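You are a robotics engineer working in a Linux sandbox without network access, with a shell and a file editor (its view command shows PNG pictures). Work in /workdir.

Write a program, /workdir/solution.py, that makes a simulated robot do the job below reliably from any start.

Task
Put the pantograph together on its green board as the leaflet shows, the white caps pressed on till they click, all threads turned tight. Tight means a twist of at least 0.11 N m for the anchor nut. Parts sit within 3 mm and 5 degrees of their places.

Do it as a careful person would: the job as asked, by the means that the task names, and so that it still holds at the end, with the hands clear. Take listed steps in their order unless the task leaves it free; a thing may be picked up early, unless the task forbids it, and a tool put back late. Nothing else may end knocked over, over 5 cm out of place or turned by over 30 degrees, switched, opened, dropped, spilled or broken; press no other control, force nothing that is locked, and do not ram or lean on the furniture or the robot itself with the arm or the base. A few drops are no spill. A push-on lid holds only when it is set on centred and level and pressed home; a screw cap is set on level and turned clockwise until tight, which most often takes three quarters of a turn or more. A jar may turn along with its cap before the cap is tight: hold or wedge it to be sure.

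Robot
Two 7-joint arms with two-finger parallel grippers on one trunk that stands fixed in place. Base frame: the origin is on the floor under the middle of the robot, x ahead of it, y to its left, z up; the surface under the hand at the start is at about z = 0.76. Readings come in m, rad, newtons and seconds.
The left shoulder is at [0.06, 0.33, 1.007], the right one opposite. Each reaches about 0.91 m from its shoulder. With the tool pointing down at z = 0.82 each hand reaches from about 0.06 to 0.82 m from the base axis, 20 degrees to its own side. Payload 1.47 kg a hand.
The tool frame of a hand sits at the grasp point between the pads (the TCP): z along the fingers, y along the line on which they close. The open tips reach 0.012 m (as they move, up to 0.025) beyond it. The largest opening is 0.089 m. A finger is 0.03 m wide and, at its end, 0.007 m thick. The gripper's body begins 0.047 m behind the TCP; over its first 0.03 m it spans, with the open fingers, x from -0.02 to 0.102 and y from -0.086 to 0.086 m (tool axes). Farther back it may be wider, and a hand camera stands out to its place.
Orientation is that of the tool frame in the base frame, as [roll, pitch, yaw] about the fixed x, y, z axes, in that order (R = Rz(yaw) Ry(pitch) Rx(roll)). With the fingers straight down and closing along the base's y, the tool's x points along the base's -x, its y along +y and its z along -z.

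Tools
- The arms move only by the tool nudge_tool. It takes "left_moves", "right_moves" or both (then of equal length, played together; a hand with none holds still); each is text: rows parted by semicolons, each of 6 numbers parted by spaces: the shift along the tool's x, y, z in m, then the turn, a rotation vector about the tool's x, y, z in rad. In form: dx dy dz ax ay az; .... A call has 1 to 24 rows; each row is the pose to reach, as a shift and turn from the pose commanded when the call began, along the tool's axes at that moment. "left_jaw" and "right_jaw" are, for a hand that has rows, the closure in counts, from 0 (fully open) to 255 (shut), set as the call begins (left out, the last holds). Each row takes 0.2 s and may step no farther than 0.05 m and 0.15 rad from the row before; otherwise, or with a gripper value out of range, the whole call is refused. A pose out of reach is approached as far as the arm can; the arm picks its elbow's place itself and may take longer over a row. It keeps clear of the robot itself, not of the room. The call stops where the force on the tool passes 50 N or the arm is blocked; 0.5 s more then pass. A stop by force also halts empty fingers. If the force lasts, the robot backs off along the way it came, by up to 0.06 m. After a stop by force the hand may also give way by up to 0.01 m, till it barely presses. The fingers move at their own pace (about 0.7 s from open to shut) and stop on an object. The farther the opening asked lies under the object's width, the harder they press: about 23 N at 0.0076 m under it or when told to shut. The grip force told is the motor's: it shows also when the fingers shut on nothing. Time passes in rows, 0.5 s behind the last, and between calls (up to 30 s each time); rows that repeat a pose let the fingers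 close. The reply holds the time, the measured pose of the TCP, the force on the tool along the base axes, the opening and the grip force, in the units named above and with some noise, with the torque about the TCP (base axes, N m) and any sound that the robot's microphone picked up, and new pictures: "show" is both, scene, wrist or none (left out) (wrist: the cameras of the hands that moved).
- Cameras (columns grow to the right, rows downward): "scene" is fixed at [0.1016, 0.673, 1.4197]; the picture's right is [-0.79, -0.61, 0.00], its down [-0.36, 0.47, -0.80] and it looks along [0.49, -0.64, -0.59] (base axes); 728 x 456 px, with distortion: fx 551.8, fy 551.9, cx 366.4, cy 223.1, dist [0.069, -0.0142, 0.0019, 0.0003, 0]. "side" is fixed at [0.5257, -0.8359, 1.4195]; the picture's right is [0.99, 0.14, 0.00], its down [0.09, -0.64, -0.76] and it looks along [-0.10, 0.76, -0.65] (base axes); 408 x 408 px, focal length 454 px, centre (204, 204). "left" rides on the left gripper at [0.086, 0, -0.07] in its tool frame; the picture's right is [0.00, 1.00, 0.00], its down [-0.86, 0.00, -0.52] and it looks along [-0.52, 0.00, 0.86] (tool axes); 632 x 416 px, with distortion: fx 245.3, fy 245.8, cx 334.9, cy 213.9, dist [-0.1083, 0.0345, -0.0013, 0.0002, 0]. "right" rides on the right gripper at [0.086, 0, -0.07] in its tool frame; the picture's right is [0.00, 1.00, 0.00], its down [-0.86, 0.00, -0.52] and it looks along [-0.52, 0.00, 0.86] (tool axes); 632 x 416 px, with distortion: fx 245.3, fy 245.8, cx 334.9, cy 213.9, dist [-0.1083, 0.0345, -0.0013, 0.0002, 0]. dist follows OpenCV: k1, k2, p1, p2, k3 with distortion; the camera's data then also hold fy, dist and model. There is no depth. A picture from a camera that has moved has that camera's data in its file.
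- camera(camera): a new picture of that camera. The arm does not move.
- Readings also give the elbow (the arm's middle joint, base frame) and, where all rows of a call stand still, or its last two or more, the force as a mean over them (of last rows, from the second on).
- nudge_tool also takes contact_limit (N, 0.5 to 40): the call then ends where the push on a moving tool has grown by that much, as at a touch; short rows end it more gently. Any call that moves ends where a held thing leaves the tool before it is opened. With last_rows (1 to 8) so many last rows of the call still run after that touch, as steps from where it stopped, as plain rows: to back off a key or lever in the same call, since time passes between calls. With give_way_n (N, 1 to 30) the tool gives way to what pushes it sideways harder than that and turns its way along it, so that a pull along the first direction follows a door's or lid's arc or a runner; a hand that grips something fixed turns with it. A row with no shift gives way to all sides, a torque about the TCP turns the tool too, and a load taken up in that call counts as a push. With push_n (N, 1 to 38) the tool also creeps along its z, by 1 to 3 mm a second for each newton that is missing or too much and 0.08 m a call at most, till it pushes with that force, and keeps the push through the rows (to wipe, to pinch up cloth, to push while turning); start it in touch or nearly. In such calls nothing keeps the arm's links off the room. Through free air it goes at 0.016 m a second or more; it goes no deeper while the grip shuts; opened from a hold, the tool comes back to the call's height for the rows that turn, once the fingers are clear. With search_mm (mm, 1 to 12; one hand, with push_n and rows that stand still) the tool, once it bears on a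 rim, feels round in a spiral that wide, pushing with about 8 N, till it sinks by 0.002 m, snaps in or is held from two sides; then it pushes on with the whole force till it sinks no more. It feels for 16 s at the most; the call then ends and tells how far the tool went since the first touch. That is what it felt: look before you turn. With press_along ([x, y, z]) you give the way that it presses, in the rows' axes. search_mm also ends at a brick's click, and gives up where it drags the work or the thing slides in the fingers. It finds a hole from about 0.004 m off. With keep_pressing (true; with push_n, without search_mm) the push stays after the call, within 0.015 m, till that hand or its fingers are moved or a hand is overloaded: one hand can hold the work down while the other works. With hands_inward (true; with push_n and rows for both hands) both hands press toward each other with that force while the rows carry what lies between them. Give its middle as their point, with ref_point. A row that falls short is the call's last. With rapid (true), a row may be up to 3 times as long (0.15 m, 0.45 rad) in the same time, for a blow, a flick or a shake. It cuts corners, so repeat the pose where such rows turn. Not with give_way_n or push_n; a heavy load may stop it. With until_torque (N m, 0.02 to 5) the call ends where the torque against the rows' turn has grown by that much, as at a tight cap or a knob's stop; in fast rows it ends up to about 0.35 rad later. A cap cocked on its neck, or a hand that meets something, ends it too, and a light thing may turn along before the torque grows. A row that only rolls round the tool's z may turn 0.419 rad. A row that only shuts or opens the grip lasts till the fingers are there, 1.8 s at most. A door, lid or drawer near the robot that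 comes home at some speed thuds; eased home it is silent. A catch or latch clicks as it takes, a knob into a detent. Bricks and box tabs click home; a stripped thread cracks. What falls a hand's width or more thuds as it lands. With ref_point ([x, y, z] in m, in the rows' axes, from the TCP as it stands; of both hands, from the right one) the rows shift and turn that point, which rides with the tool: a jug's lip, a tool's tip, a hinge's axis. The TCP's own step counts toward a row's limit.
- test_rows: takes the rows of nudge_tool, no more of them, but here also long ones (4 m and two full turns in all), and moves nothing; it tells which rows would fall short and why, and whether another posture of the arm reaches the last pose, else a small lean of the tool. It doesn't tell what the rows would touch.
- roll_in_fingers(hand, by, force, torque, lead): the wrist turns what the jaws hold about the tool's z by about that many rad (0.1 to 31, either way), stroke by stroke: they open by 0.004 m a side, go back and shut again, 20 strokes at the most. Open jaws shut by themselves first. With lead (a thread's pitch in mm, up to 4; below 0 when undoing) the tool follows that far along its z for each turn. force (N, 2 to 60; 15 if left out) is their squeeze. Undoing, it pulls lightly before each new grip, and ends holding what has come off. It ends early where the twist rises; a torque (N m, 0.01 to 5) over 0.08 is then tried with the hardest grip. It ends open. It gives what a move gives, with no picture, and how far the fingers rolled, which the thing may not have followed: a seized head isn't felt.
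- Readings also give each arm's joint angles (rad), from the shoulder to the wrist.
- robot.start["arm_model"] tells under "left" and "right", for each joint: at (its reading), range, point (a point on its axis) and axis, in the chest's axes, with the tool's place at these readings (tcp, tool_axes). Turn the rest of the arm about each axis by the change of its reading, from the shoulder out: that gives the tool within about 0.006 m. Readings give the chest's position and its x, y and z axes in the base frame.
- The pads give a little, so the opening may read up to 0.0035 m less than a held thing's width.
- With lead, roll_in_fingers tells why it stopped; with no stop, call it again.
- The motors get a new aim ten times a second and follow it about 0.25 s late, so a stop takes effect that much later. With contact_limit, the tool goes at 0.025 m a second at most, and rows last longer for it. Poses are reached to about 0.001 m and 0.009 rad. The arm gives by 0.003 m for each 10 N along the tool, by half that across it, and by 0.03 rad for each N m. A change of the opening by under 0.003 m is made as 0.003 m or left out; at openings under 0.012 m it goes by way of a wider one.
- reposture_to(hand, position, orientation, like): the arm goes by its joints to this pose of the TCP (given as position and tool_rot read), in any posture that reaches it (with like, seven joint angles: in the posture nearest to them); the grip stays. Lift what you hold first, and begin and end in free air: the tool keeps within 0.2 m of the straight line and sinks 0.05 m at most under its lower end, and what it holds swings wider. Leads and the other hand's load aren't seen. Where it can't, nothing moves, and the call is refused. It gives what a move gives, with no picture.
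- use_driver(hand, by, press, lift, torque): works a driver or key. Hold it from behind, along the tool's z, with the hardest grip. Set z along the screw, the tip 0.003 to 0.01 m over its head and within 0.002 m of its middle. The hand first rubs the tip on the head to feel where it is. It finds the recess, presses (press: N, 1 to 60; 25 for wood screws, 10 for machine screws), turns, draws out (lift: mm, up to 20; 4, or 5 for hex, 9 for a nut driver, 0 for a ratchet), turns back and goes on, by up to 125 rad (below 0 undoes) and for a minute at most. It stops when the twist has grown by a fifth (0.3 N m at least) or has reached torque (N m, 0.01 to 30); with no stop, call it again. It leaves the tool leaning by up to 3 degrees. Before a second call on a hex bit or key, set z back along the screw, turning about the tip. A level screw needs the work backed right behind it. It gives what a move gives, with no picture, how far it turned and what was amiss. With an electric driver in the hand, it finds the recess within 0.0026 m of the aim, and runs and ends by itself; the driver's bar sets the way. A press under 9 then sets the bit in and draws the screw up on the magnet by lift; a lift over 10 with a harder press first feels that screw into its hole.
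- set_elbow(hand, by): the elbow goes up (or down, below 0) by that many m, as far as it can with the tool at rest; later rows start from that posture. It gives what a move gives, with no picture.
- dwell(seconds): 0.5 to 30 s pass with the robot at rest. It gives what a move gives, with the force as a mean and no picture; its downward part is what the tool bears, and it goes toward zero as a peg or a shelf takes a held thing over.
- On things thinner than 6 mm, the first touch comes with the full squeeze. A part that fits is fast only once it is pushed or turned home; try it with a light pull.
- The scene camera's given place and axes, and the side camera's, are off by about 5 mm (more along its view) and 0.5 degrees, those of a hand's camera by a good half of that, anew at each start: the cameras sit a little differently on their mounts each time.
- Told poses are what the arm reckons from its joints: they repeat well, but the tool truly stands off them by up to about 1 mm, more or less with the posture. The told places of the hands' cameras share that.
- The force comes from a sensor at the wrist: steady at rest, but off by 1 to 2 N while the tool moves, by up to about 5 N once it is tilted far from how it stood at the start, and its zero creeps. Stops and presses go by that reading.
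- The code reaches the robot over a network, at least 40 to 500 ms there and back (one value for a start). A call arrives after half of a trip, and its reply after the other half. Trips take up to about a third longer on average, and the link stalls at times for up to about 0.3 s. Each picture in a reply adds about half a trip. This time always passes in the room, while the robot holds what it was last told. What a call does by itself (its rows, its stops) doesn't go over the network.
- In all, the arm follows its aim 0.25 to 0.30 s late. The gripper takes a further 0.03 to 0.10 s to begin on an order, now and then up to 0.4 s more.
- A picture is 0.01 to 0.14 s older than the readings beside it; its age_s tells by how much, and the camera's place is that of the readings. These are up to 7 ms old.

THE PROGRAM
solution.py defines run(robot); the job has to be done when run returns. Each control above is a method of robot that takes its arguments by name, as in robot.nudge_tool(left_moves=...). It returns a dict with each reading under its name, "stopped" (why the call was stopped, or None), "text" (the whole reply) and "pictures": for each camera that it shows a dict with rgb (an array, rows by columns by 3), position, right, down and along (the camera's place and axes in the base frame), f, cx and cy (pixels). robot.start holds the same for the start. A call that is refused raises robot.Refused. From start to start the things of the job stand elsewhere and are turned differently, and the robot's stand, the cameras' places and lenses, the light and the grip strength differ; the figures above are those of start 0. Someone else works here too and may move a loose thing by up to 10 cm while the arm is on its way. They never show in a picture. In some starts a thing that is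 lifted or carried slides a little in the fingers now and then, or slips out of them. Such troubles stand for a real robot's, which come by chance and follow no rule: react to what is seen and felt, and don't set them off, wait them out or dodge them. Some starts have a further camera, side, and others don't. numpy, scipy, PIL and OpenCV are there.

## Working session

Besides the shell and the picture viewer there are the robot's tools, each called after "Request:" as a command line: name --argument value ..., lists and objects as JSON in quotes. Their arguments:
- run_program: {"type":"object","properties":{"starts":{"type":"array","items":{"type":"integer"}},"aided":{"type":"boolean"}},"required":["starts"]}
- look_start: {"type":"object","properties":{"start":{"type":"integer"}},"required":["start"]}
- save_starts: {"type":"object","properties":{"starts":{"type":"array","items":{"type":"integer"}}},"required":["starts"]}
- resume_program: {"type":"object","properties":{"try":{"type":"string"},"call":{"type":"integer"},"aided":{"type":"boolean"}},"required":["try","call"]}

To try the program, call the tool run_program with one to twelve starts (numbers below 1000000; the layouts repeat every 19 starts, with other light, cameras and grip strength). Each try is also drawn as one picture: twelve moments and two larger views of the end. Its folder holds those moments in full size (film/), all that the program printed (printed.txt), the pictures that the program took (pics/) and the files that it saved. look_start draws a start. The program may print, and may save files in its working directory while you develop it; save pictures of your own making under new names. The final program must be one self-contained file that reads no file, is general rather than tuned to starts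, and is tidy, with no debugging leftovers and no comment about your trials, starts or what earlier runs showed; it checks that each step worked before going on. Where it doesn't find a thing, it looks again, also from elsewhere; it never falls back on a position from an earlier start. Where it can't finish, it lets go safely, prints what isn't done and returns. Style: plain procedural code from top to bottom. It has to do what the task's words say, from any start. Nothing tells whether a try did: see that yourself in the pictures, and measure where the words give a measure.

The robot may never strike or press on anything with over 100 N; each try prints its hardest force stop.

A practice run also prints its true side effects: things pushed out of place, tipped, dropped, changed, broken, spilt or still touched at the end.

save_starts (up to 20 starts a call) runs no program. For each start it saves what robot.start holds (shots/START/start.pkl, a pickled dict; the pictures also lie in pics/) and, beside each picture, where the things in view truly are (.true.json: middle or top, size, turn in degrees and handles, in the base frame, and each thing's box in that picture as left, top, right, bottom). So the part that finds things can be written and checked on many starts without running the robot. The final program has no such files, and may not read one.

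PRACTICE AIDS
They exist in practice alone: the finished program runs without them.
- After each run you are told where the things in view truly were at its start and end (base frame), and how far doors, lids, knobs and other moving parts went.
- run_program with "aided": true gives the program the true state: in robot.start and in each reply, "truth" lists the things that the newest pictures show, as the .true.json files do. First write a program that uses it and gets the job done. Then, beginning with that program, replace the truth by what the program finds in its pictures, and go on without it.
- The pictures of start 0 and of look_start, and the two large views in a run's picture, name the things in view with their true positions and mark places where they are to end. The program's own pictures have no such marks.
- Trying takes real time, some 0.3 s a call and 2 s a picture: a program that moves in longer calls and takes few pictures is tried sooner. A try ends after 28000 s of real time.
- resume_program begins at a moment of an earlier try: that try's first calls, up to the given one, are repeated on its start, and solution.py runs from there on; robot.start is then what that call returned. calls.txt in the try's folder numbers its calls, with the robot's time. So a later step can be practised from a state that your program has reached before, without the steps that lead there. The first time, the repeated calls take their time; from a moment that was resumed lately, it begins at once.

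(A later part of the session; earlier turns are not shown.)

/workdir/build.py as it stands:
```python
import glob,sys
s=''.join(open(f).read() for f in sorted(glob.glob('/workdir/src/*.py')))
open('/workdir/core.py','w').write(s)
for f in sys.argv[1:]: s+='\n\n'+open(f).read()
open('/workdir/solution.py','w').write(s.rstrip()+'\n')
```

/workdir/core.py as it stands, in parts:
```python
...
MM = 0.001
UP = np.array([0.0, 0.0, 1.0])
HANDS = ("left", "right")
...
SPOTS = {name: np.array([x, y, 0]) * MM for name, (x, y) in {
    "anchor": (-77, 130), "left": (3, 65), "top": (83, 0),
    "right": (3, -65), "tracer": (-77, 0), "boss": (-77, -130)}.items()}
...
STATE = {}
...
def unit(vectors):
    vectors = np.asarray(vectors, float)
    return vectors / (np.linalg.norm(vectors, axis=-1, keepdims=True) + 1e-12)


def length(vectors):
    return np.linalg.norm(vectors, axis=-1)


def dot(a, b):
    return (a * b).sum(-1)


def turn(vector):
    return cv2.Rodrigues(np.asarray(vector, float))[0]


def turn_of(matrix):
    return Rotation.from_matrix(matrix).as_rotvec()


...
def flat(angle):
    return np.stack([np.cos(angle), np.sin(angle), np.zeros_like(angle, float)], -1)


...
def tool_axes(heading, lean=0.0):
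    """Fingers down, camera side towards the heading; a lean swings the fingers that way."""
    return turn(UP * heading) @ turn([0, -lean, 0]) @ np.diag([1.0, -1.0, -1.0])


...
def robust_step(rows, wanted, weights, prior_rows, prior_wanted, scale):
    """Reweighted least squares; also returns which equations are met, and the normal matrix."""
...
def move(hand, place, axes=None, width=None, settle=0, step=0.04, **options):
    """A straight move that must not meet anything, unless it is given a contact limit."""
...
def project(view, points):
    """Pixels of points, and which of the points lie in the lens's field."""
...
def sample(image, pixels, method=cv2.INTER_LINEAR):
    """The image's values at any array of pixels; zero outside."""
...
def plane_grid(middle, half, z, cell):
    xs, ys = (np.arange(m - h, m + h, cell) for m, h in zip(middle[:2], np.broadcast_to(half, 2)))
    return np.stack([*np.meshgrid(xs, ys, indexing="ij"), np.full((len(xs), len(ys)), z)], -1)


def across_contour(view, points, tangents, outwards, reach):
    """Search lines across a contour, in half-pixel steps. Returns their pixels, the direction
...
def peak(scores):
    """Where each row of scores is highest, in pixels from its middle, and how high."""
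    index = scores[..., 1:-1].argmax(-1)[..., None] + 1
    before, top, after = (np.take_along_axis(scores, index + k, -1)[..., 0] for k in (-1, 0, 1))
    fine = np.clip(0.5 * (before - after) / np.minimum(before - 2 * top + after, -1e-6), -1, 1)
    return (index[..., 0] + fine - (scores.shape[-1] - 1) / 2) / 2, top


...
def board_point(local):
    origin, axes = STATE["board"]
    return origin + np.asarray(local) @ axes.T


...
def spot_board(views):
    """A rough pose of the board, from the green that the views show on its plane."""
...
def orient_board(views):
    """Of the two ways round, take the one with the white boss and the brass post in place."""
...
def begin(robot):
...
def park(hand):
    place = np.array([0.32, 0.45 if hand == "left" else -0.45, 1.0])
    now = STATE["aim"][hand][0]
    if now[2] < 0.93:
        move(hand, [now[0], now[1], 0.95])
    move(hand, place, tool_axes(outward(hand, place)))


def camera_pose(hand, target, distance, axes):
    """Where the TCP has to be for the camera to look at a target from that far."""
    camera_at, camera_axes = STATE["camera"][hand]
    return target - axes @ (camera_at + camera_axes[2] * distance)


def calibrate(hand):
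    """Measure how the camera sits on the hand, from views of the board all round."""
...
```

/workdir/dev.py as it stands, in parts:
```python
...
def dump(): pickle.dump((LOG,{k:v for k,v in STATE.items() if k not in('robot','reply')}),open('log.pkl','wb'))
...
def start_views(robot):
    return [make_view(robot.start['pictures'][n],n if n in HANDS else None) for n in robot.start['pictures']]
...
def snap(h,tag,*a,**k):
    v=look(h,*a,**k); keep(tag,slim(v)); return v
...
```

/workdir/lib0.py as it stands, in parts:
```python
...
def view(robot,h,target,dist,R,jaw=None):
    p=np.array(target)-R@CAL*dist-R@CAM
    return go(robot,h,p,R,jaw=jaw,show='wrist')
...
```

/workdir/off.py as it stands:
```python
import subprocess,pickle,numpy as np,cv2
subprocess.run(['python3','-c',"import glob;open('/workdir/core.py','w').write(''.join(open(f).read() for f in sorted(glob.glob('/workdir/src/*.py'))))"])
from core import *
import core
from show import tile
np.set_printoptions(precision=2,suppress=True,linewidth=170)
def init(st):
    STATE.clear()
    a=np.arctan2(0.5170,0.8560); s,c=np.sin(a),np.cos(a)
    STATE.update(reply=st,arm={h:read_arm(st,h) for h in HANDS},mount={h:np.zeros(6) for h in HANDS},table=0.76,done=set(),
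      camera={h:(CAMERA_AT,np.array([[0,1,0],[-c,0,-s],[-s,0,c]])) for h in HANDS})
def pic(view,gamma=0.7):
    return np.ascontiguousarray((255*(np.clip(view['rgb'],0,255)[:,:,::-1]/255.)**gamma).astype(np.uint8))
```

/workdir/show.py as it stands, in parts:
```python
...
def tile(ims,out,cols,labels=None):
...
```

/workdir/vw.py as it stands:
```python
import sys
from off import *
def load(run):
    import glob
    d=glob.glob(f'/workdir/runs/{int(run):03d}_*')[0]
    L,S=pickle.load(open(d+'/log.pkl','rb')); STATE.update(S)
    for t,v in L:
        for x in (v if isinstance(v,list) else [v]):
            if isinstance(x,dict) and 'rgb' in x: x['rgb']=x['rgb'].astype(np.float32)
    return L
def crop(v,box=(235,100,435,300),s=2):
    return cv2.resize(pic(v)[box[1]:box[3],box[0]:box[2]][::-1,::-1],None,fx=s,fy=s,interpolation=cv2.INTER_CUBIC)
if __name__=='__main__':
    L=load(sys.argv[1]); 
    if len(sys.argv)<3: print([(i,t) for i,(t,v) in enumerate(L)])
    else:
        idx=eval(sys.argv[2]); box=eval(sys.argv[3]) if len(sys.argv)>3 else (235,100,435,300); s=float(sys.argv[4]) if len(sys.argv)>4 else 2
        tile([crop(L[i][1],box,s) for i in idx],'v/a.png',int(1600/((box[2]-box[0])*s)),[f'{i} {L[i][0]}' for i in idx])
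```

View /workdir/v/a.png

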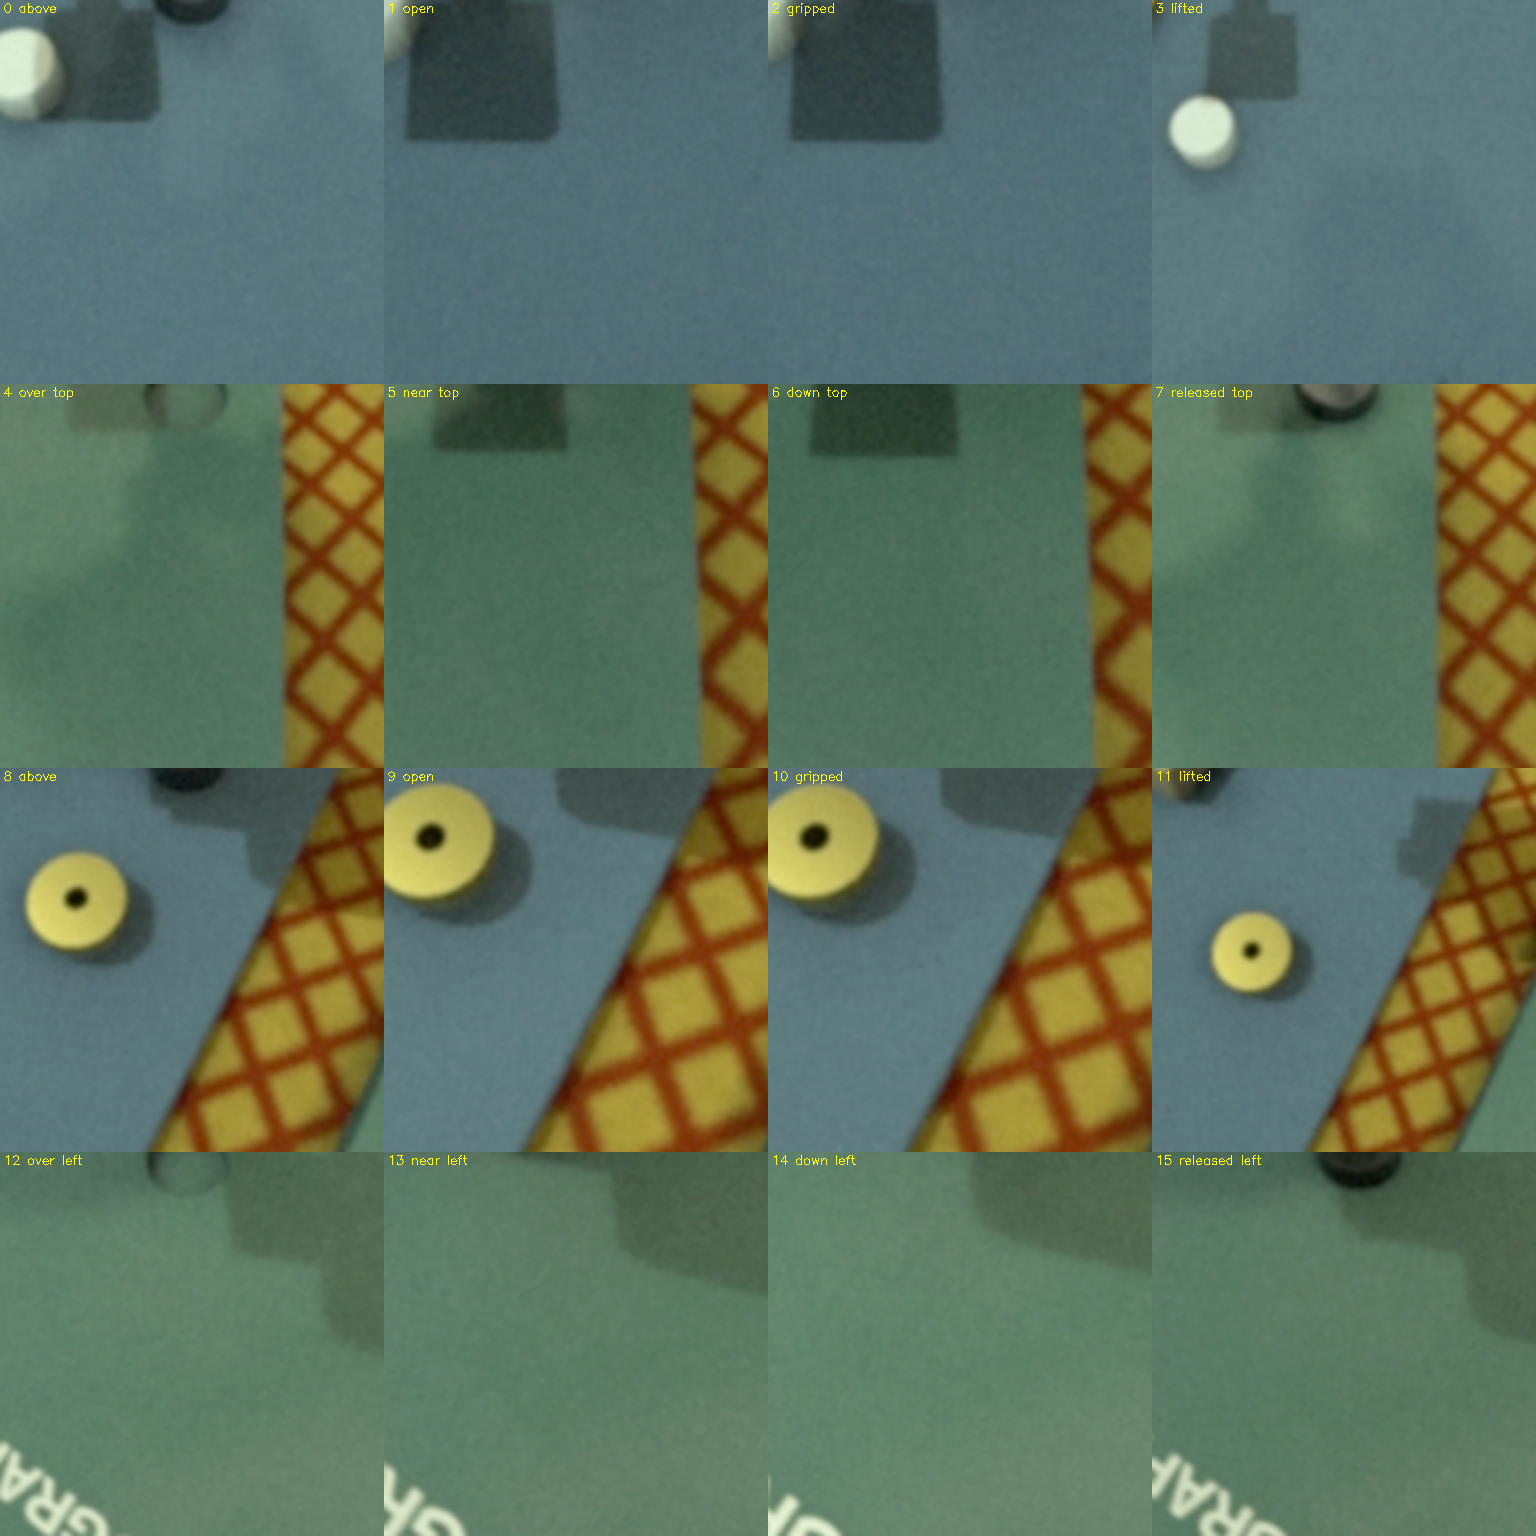

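```bash
cd /workdir && python3 vw.py 10 "[1,2,4,5,6,7,13,14,15,21,22,23]" "(270,190,400,320)" 2.9
```

```text
(no output)
```

View /workdir/v/a.png

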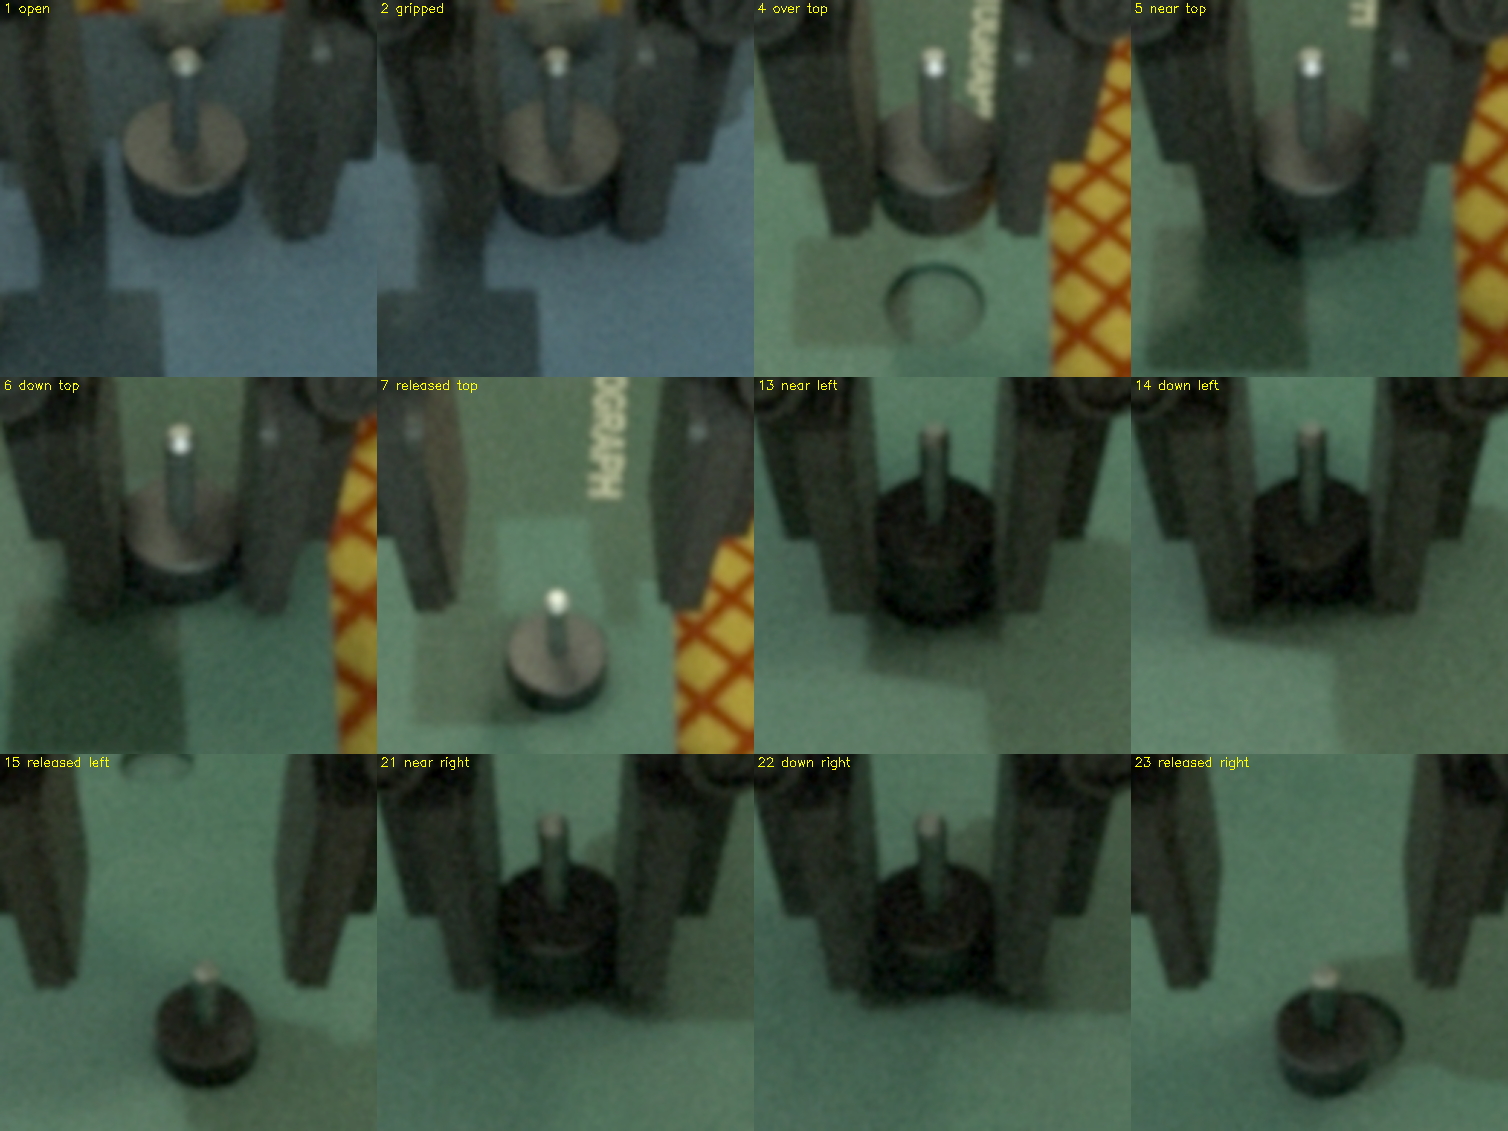

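```bash
cd /workdir && cat > x.py <<'E'
def run(robot):
    begin(robot)
    views=start_views(robot)
    spot_board(views); orient_board(views)
    park('right'); park('left')
    for h in HANDS:
        r,v=calibrate(h); print(h,r,STATE['mount'][h]*1000,STATE['board'][0]*1000,turn_of(STATE['board'][1])*1000)
        if h=='left':
            for tag,c in (('long',(0.511,0.405,0.776)),('longend',(0.42,0.38,0.776)),('short',(0.51,0.255,0.776))):
                for hd,lean in ((0,0.5),(-1.57,0.0),(1.57,-0.2)):
                    R=tool_axes(hd,lean); c=np.array(c)
                    p=camera_pose(h,c,0.12,R); p[2]=max(p[2],0.83)
                    move(h,p+UP*0.03,R); snap(h,tag,p,R)
            park(h)
    h='right'
    for tag,c in (('foot',(0.445,-0.207,0.782)),('tracer',(0.466,-0.323,0.782)),('holder',(0.584,-0.342,0.773)),('ring',(0.396,-0.315,0.771)),('cap',(0.392,-0.237,0.772)),('nut',(0.494,-0.207,0.772)),('anchor',board_point(SPOTS['anchor'])+UP*0.01),('boss',board_point(SPOTS['boss'])+UP*0.01)):
        for hd,lean in ((-1.3,-0.45),(0.5,0.45),(0.5,-0.3),(2.3,-0.45)):
            R=tool_axes(hd,lean); c=np.array(c)
            p=c+UP*(0.812-c[2]+0.012*abs(lean))-R[:,2]*0.02-(flat(hd)*0.03 if lean>0 else 0)
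            move(h,STATE['aim'][h][0]*[1,1,0]+UP*0.86)
            move(h,[p[0],p[1],0.86],R); snap(h,tag,p,R)
    dump()
E
python3 build.py dev.py x.py
```

```text
(no output)
```

Request:
run_program --starts '[6]'

```text
start 6: the program ran to its end; ended at 379 s after 147 calls; force stops 0; side effects: none; picture: runs/011_start6/film.png
truly, at the start (base frame, m): setting board middle [0.534, 0.022, 0.778], turned -94.0 degrees; pivot foot middle [0.566, -0.225, 0.782], turned -91.0 degrees; pivot foot middle [0.445, -0.207, 0.782], turned 34.0 degrees; pivot foot middle [0.622, -0.366, 0.782], turned -74.0 degrees; tracer foot middle [0.466, -0.323, 0.782], turned -130.0 degrees; long arm middle [0.511, 0.405, 0.776], turned 0.0 degrees; long arm middle [0.51, 0.355, 0.776], turned 0.0 degrees; short arm middle [0.51, 0.305, 0.776], turned 0.0 degrees; short arm middle [0.51, 0.255, 0.776], turned 0.0 degrees; lead holder middle [0.584, -0.342, 0.773], turned -24.0 degrees; ring weight middle [0.396, -0.315, 0.771], turned 80.0 degrees; pivot cap middle [0.526, -0.252, 0.772], turned 113.0 degrees; pivot cap middle [0.392, -0.237, 0.772], turned 55.0 degrees; pivot cap middle [0.671, -0.253, 0.766], turned 169.0 degrees; pivot cap middle [0.565, -0.175, 0.772], turned 28.0 degrees; anchor nut middle [0.494, -0.207, 0.772], turned -172.0 degrees
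truly, at the end (base frame, m): setting board middle [0.534, 0.022, 0.778], turned -94.0 degrees; pivot foot middle [0.566, -0.225, 0.782], turned -91.0 degrees; pivot foot middle [0.445, -0.207, 0.782], turned 34.0 degrees; pivot foot middle [0.622, -0.366, 0.782], turned -74.0 degrees; tracer foot middle [0.466, -0.323, 0.782], turned -130.0 degrees; long arm middle [0.511, 0.405, 0.776], turned 0.0 degrees; long arm middle [0.51, 0.355, 0.776], turned 0.0 degrees; short arm middle [0.51, 0.305, 0.776], turned 0.0 degrees; short arm middle [0.51, 0.255, 0.776], turned 0.0 degrees; lead holder middle [0.584, -0.342, 0.773], turned -24.0 degrees; ring weight middle [0.396, -0.315, 0.771], turned 80.0 degrees; pivot cap middle [0.526, -0.252, 0.772], turned 113.0 degrees; pivot cap middle [0.392, -0.237, 0.772], turned 55.0 degrees; pivot cap middle [0.671, -0.253, 0.766], turned 169.0 degrees; pivot cap middle [0.565, -0.175, 0.772], turned 28.0 degrees; anchor nut middle [0.494, -0.207, 0.772], turned -172.0 degrees
left (np.float64(0.837219935985368), np.float64(5.2125008082140114e-05)) [-0.41  0.61  0.8   2.58 -2.26  2.46] [534.05  21.01 772.  ] [ -1.02  -2.29 -74.51]
right (np.float64(0.8453900709219858), np.float64(5.570373154452467e-05)) [-0.81  0.95 -1.47  1.72 -1.01  0.57] [534.33  22.33 772.  ] [ -0.47  -2.94 -69.4 ]
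```

```bash
cd /workdir && cat > t.py <<'E'
from vw import *
L=load(11)
C={'foot':(0.445,-0.207,0.782),'tracer':(0.466,-0.323,0.782),'holder':(0.584,-0.342,0.773),'ring':(0.396,-0.315,0.771),'cap':(0.392,-0.237,0.772),'nut':(0.494,-0.207,0.772),'anchor':board_point(SPOTS['anchor'])+UP*0.012,'boss':board_point(SPOTS['boss'])+UP*0.008}
ims=[];lab=[]
for t,v in L:
    if t in C:
        c=np.array(C[t]); d=unit(c-v['place']); r=unit(np.cross(d,UP)); dn=np.cross(d,r)
        g=np.arange(-25,25,0.25)*MM
        P=c+g[None,:,None]*r+g[:,None,None]*dn
        im=sample(v['rgb'],project(v,P)[0],cv2.INTER_CUBIC)
        ims.append(pic({'rgb':im})); lab.append(f'{t} {np.degrees(np.arcsin(-d[2])):.0f}')
tile(ims,'v/a.png',8,lab)
E
python3 t.py
```

```text
(no output)
```

View /workdir/v/a.png

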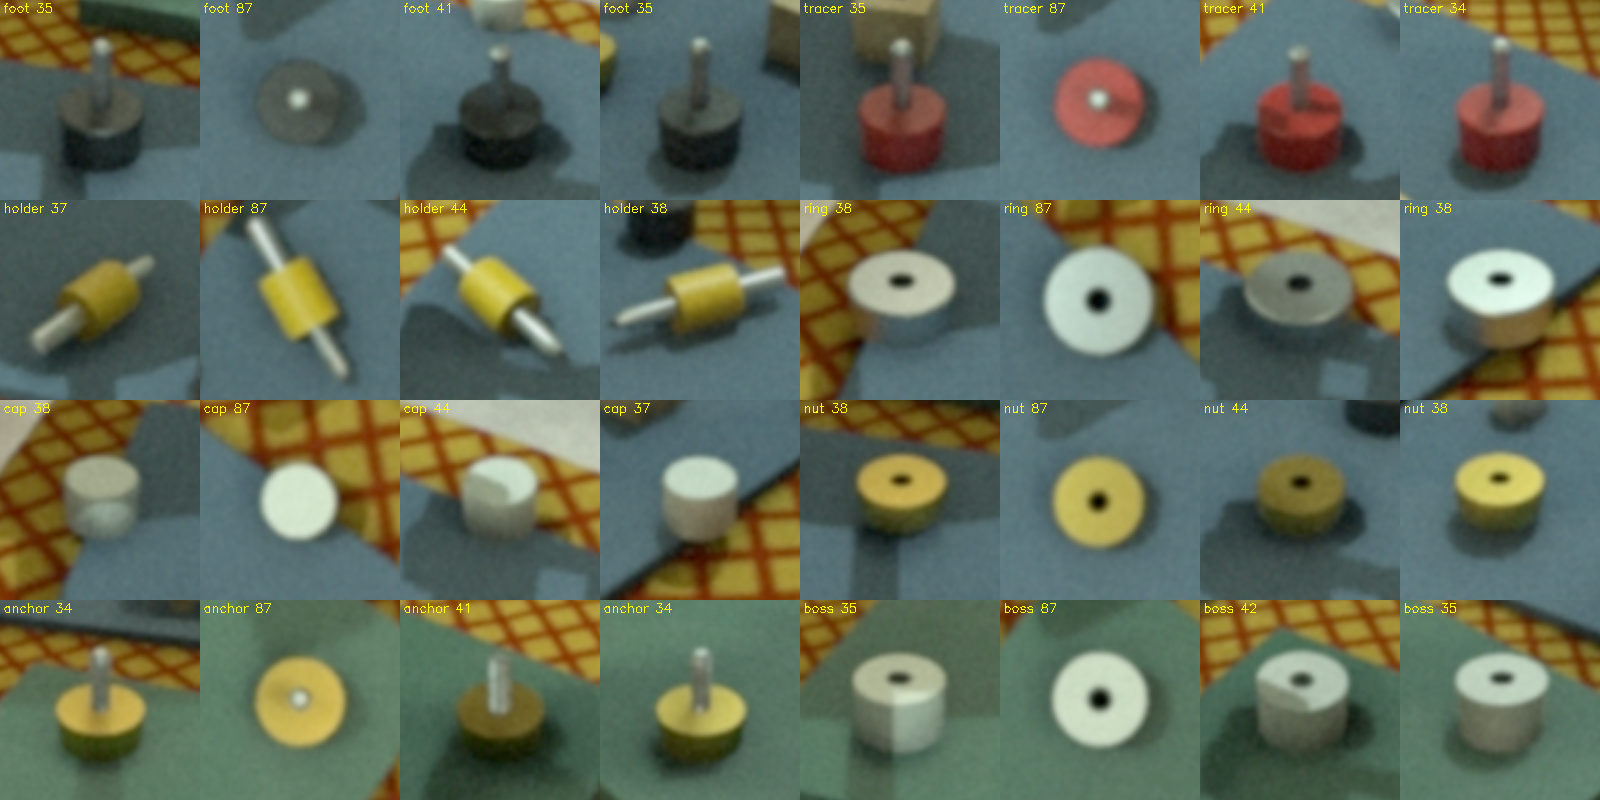

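```bash
cd /workdir && cat > src/50_parts.py <<'E'
# ---------------------------------------------------------------- the shapes of the small parts

# Each is a stack of cylinders (from, to, radius) along its axis, as it stands when fitted.
SHAPES = {kind: np.array(stack) * MM for kind, stack in {
    "foot": [(0, 14.5, 11), (14.5, 32, 2.5)],
    "tracer": [(0, 14.5, 11), (14.5, 32, 2.5)],
    "cap": [(0, 13, 9)],
    "nut": [(0, 4, 6), (4, 12, 11)],
    "ring": [(0, 11, 13)],
    "holder": [(3, 17, 2.8), (17, 34, 7), (34, 48, 2.4)]}.items()}
BORES = {"cap": [(0, 2.6 * MM)], "nut": [(0, 2.4 * MM), (12 * MM, 2.4 * MM)],
         "ring": [(0, 3 * MM), (11 * MM, 3 * MM)]}


def ray_hits(shape, points, rays, nearest):
    """Whether rays, in a part's own frame, pass through it beyond that distance."""
    a = rays[..., 0] ** 2 + rays[..., 1] ** 2 + 1e-12
    b = points[..., 0] * rays[..., 0] + points[..., 1] * rays[..., 1]
    c = points[..., 0] ** 2 + points[..., 1] ** 2
    climb = np.where(np.abs(rays[..., 2]) < 1e-9, 1e-9, rays[..., 2])
    hit = False
    for low, high, radius in shape:
        root = np.sqrt(np.maximum(b * b - a * (c - radius ** 2), 0))
        ends = (low - points[..., 2]) / climb, (high - points[..., 2]) / climb
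        enter = np.maximum(np.maximum((-b - root) / a, np.minimum(*ends)), nearest)
        hit = hit | (np.minimum((-b + root) / a, np.maximum(*ends)) > enter)
    return hit


def part_contour(kind, base, axis, eye, spacing=1.5 * MM):
    """The edges of a part seen from the eye, for one pose or an array of poses.
    Returns points, tangents, outward directions, which are in sight and which are outline."""
    shape = SHAPES[kind]
    along = dot(eye - base, axis)[..., None]
    towards = eye - base - along * axis
    across = length(towards)[..., None]
    frame = np.stack([unit(towards), np.cross(axis, unit(towards)), axis], -2)
    zero = 0 * across
    rims = [(z, radius, side) for low, high, radius in shape for z, side in ((low, -1), (high, 1))
            if not any(z in other[:2] and other[2] > radius for other in shape)]
    pieces = []
    for z, radius, side in rims + [(z, radius, 0) for z, radius in BORES.get(kind, [])]:
        count = int(2 * np.pi * radius / spacing / 2) * 2 + 2
        out = flat(zero + (np.arange(count) + 0.5) * 2 * np.pi / count)
        pieces.append((radius * out + UP * z, np.cross(UP, out), out + UP * side))
    for low, high, radius in shape:
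        heights = np.arange(low + spacing / 2, high, spacing)
        for side in (-1, 1):
            out = flat(side * np.arccos(np.minimum(radius / (across + 1e-9), 1)) + 0 * heights)
            pieces.append((radius * out + UP * heights[:, None], UP + 0 * out, out))
    points, tangents, outwards = (np.concatenate(column, -2) for column in zip(*pieces))
    rays = unit(np.stack([across, zero, along], -1) - points)
    normals = unit(np.cross(tangents, rays))
    normals *= np.where(dot(normals, outwards) < 0, -1, 1)[..., None]
    visible = ~ray_hits(shape, points + 0.02 * MM * outwards, rays, 0.2 * MM)
    outline = visible & ~ray_hits(shape, points + 0.7 * MM * normals, rays, -1.0)
    return base[..., None, :] + points @ frame, tangents @ frame, normals @ frame, visible, outline


def find_any_edges(view, points, tangents, outwards, reach):
    """Like find_edges, for edges whose colours aren't known; the nearer of two equal ones wins."""
    lines, normals, size, in_sight = across_contour(view, points, tangents, outwards, reach + 1)
    values = np.sqrt(np.maximum(sample(view["rgb"], lines, cv2.INTER_CUBIC), 1)) * 20
    steps = length(values[:, 2:] - values[:, :-2])
    away = np.linspace(-1, 1, steps.shape[1])
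    summit = steps >= ndimage.maximum_filter1d(steps, 3, axis=1)
    index = (np.sqrt(steps) * summit * (1 - 0.6 * away ** 2))[:, 1:-1].argmax(1) + 1
    offset, strength = peak(steps * (np.abs(np.arange(steps.shape[1]) - index[:, None]) <= 1))
    found = (strength > 5) & (np.abs(offset) < reach)
    return points[in_sight], normals[in_sight], (offset * size)[in_sight], size[in_sight], (strength * found)[in_sight]
E
cat > t.py <<'E'
from vw import *
L=load(11)
C={'foot':(0.445,-0.207,0.766),'tracer':(0.466,-0.323,0.766),'holder':(0.584,-0.342,0.773),'ring':(0.396,-0.315,0.766),'cap':(0.392,-0.237,0.766),'nut':(0.494,-0.207,0.766),'anchor':board_point(SPOTS['anchor']),'boss':board_point(SPOTS['boss'])}
def mk(kind,q):
    q=np.array(q)*MM
    if kind in('foot','tracer','anchor'): SHAPES[kind]=np.array([(0,q[0],q[1]),(q[0],q[2],q[3])])
    if kind=='cap': SHAPES[kind]=np.array([(0,q[0],q[1])]); BORES[kind]=[]
    if kind in('ring','boss'): SHAPES[kind]=np.array([(0,q[0],q[1])]); BORES[kind]=[(q[0],q[2])]
    if kind=='nut': SHAPES[kind]=np.array([(0,q[3],0.006),(q[3],q[0],q[1])]); BORES[kind]=[(q[0],q[2])]
    if kind=='holder': SHAPES[kind]=np.array([(q[0],0.017,q[1]),(0.017,q[2],q[3]),(q[2],q[4],q[5])])
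Q={'foot':[14.5,11,32,2.5],'tracer':[14.5,11,32,2.5],'anchor':[9.5,11,25,2.5],'cap':[13,9],'ring':[11,13,3],'boss':[14.7,12,3],'nut':[12,11,2.4,4],'holder':[3,2.8,34,7,48,2.4]}
ims=[];lab=[]
for kind in C:
    V=[v for t,v in L if t==kind]
    base=np.array(C[kind],float); axis=UP.copy(); q=np.array(Q[kind],float)
    if kind=='holder':
        best=None
        for a in np.arange(0,6.28,0.05):
            ax=flat(a); b=base-ax*0.024; sc=0; mk(kind,q)
            for v in V:
                P,T,O,vis,_=part_contour(kind,b,ax,v['place']); e=find_any_edges(v,P[vis],T[vis],O[vis],3); sc+=(np.minimum(e[4],30)*np.exp(-(e[2]/e[3])**2/4)).sum()
            if best is None or sc>best[0]: best=(sc,b,ax,a)
        _,base,axis,a=best; print('holder',np.degrees(a))
    for reach in (4,3,3,2,2,2):
        rows=[];w=[];wt=[]
        for v in V:
            mk(kind,q); P,T,O,vis,_=part_contour(kind,base,axis,v['place'],0.8*MM)
            ins=across_contour(v,P,T,O,reach+1)[3]; vis=vis&ins
            p,n,off,sz,st=find_any_edges(v,P[vis],T[vis],O[vis],reach)
            J=[n[:,0],n[:,1],n[:,2]*(kind=='holder')]+list((np.cross(p-base,n)*(kind=='holder')).T)
            for k in range(len(q)):
                for e in (1e-3,-1e-3):
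                    q2=q.copy(); q2[k]+=e; mk(kind,q2); P2=part_contour(kind,base,axis,v['place'],0.8*MM)[0]
                    if P2.shape==P.shape: break
                J.append(dot(P2[vis]-P[vis],n)/e/MM)
            f=st>0
            rows.append(np.array(J).T[f]); w.append(off[f]); wt.append((np.minimum(st,25)/25/(0.6*sz))[f])
        n=6+len(q); pr=np.diag([100]*3+[5]*3+[300]*len(q))
        step,met,N=robust_step(np.concatenate(rows),np.concatenate(w),np.concatenate(wt),pr,np.zeros(n),0.35*reach)
        base=base+step[:3]; axis=turn(step[3:6])@axis; q+=step[6:]/MM
    print(kind,base*1000,axis,q,met.mean()); mk(kind,q)
    for v in V:
        c=base+axis*SHAPES[kind][-1][1]/2; d=unit(c-v['place']); r=unit(np.cross(d,UP)); dn=np.cross(d,r)
        g=np.arange(-25,25,0.25)*MM
        im=pic({'rgb':sample(v['rgb'],project(v,c+g[None,:,None]*r+g[:,None,None]*dn)[0],cv2.INTER_CUBIC)})
        P,T,O,vis,ol=part_contour(kind,base,axis,v['place'])
        X=v['place']+(P-v['place'])*(length(c-v['place'])/((P-v['place'])@d))[:,None]-c
        for x,a,b in zip(X,vis,ol):
            if a: cv2.circle(im,(int(round(x@r/0.25/MM+100)),int(round(x@dn/0.25/MM+100))),0,(255,0,255) if b else (255,255,0),-1)
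        ims.append(im)
tile(ims,'v/a.png',8)
E
python3 t.py
```

```text
foot [ 445.39 -207.13  766.  ] [0. 0. 1.] [13.36 10.31 32.18  2.03] 0.7418086500655308
tracer [ 466.38 -323.12  766.  ] [0. 0. 1.] [13.94 10.92 32.17  2.05] 0.7777777777777778
holder 246.37185190625397
holder [ 593.94 -319.21  774.15] [-0.4  -0.92 -0.02] [ 3.97  1.7  33.71  6.85 48.02  2.75] 0.8223684210526315
ring [ 396.36 -315.13  766.  ] [0. 0. 1.] [11.13 13.04  2.32] 0.8614285714285714
cap [ 392.25 -236.97  766.  ] [0. 0. 1.] [13.19  9.03] 0.848421052631579
nut [ 494.46 -207.06  766.  ] [0. 0. 1.] [12.42 10.85  1.78  5.2 ] 0.886326194398682
anchor [466.56 157.35 771.73] [0. 0. 1.] [ 9.58 11.25 25.7   1.71] 0.7803867403314917
boss [ 448.22 -101.94  771.82] [0. 0. 1.] [14.71 11.28  2.2 ] 0.9113149847094801
```

View /workdir/v/a.png

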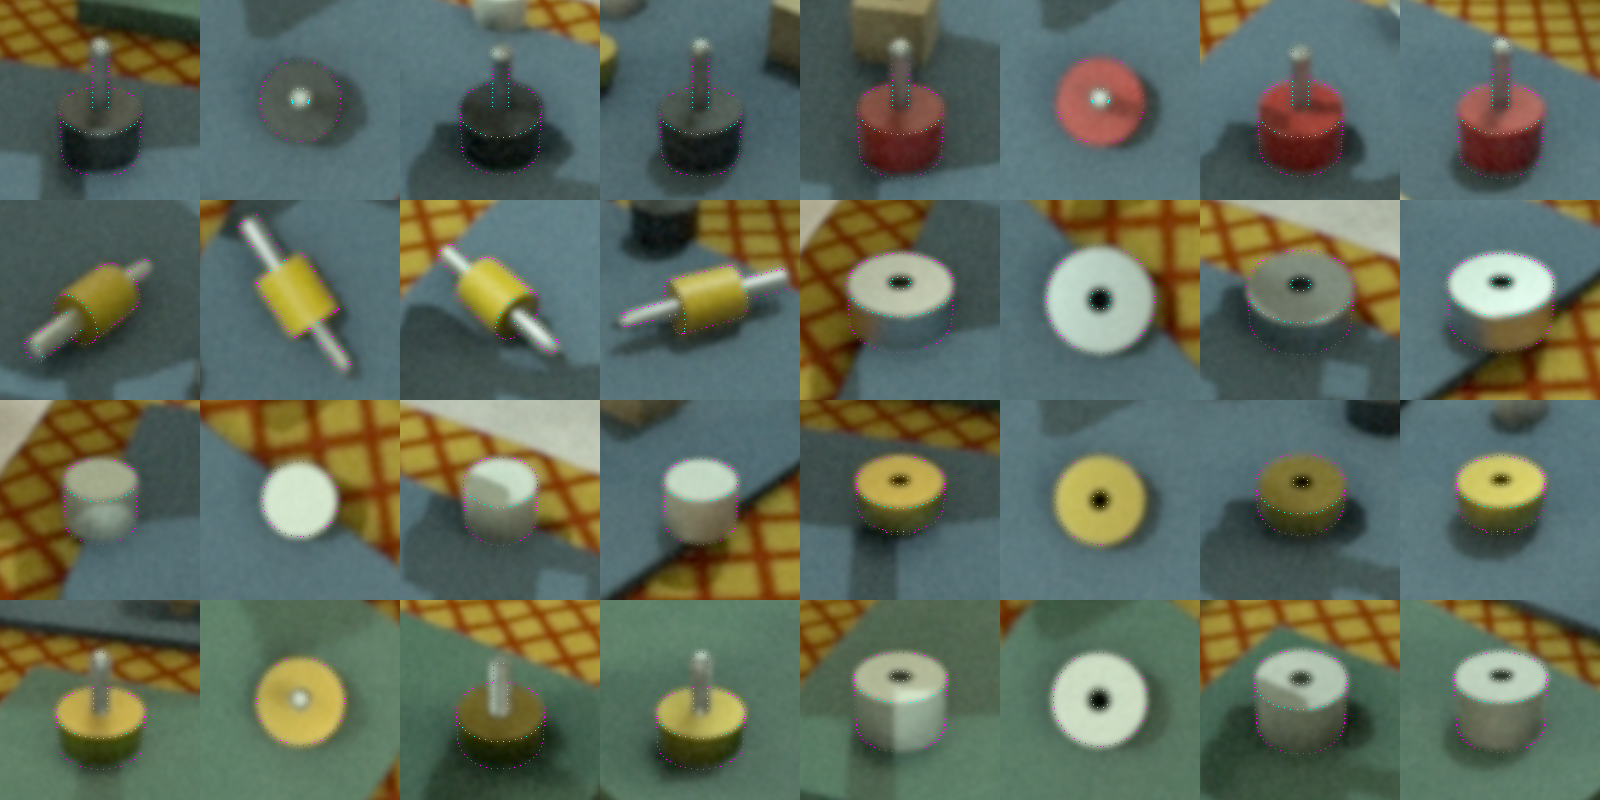

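```bash
cd /workdir && cat > t.py <<'E'
from vw import *
L=load(11)
ims=[]
for i in (0,1,3,5,6):
    t,v=L[i]
    y={'long':0.405,'longend':0.405,'short':0.255}[t]
    g=plane_grid([0.511,y],[0.125,0.016],0.779,0.16*MM)
    ims.append(pic({'rgb':sample(v['rgb'],project(v,g)[0],cv2.INTER_CUBIC).transpose(1,0,2)}))
tile(ims,'v/a.png',1)
E
python3 t.py
```

```text
(no output)
```

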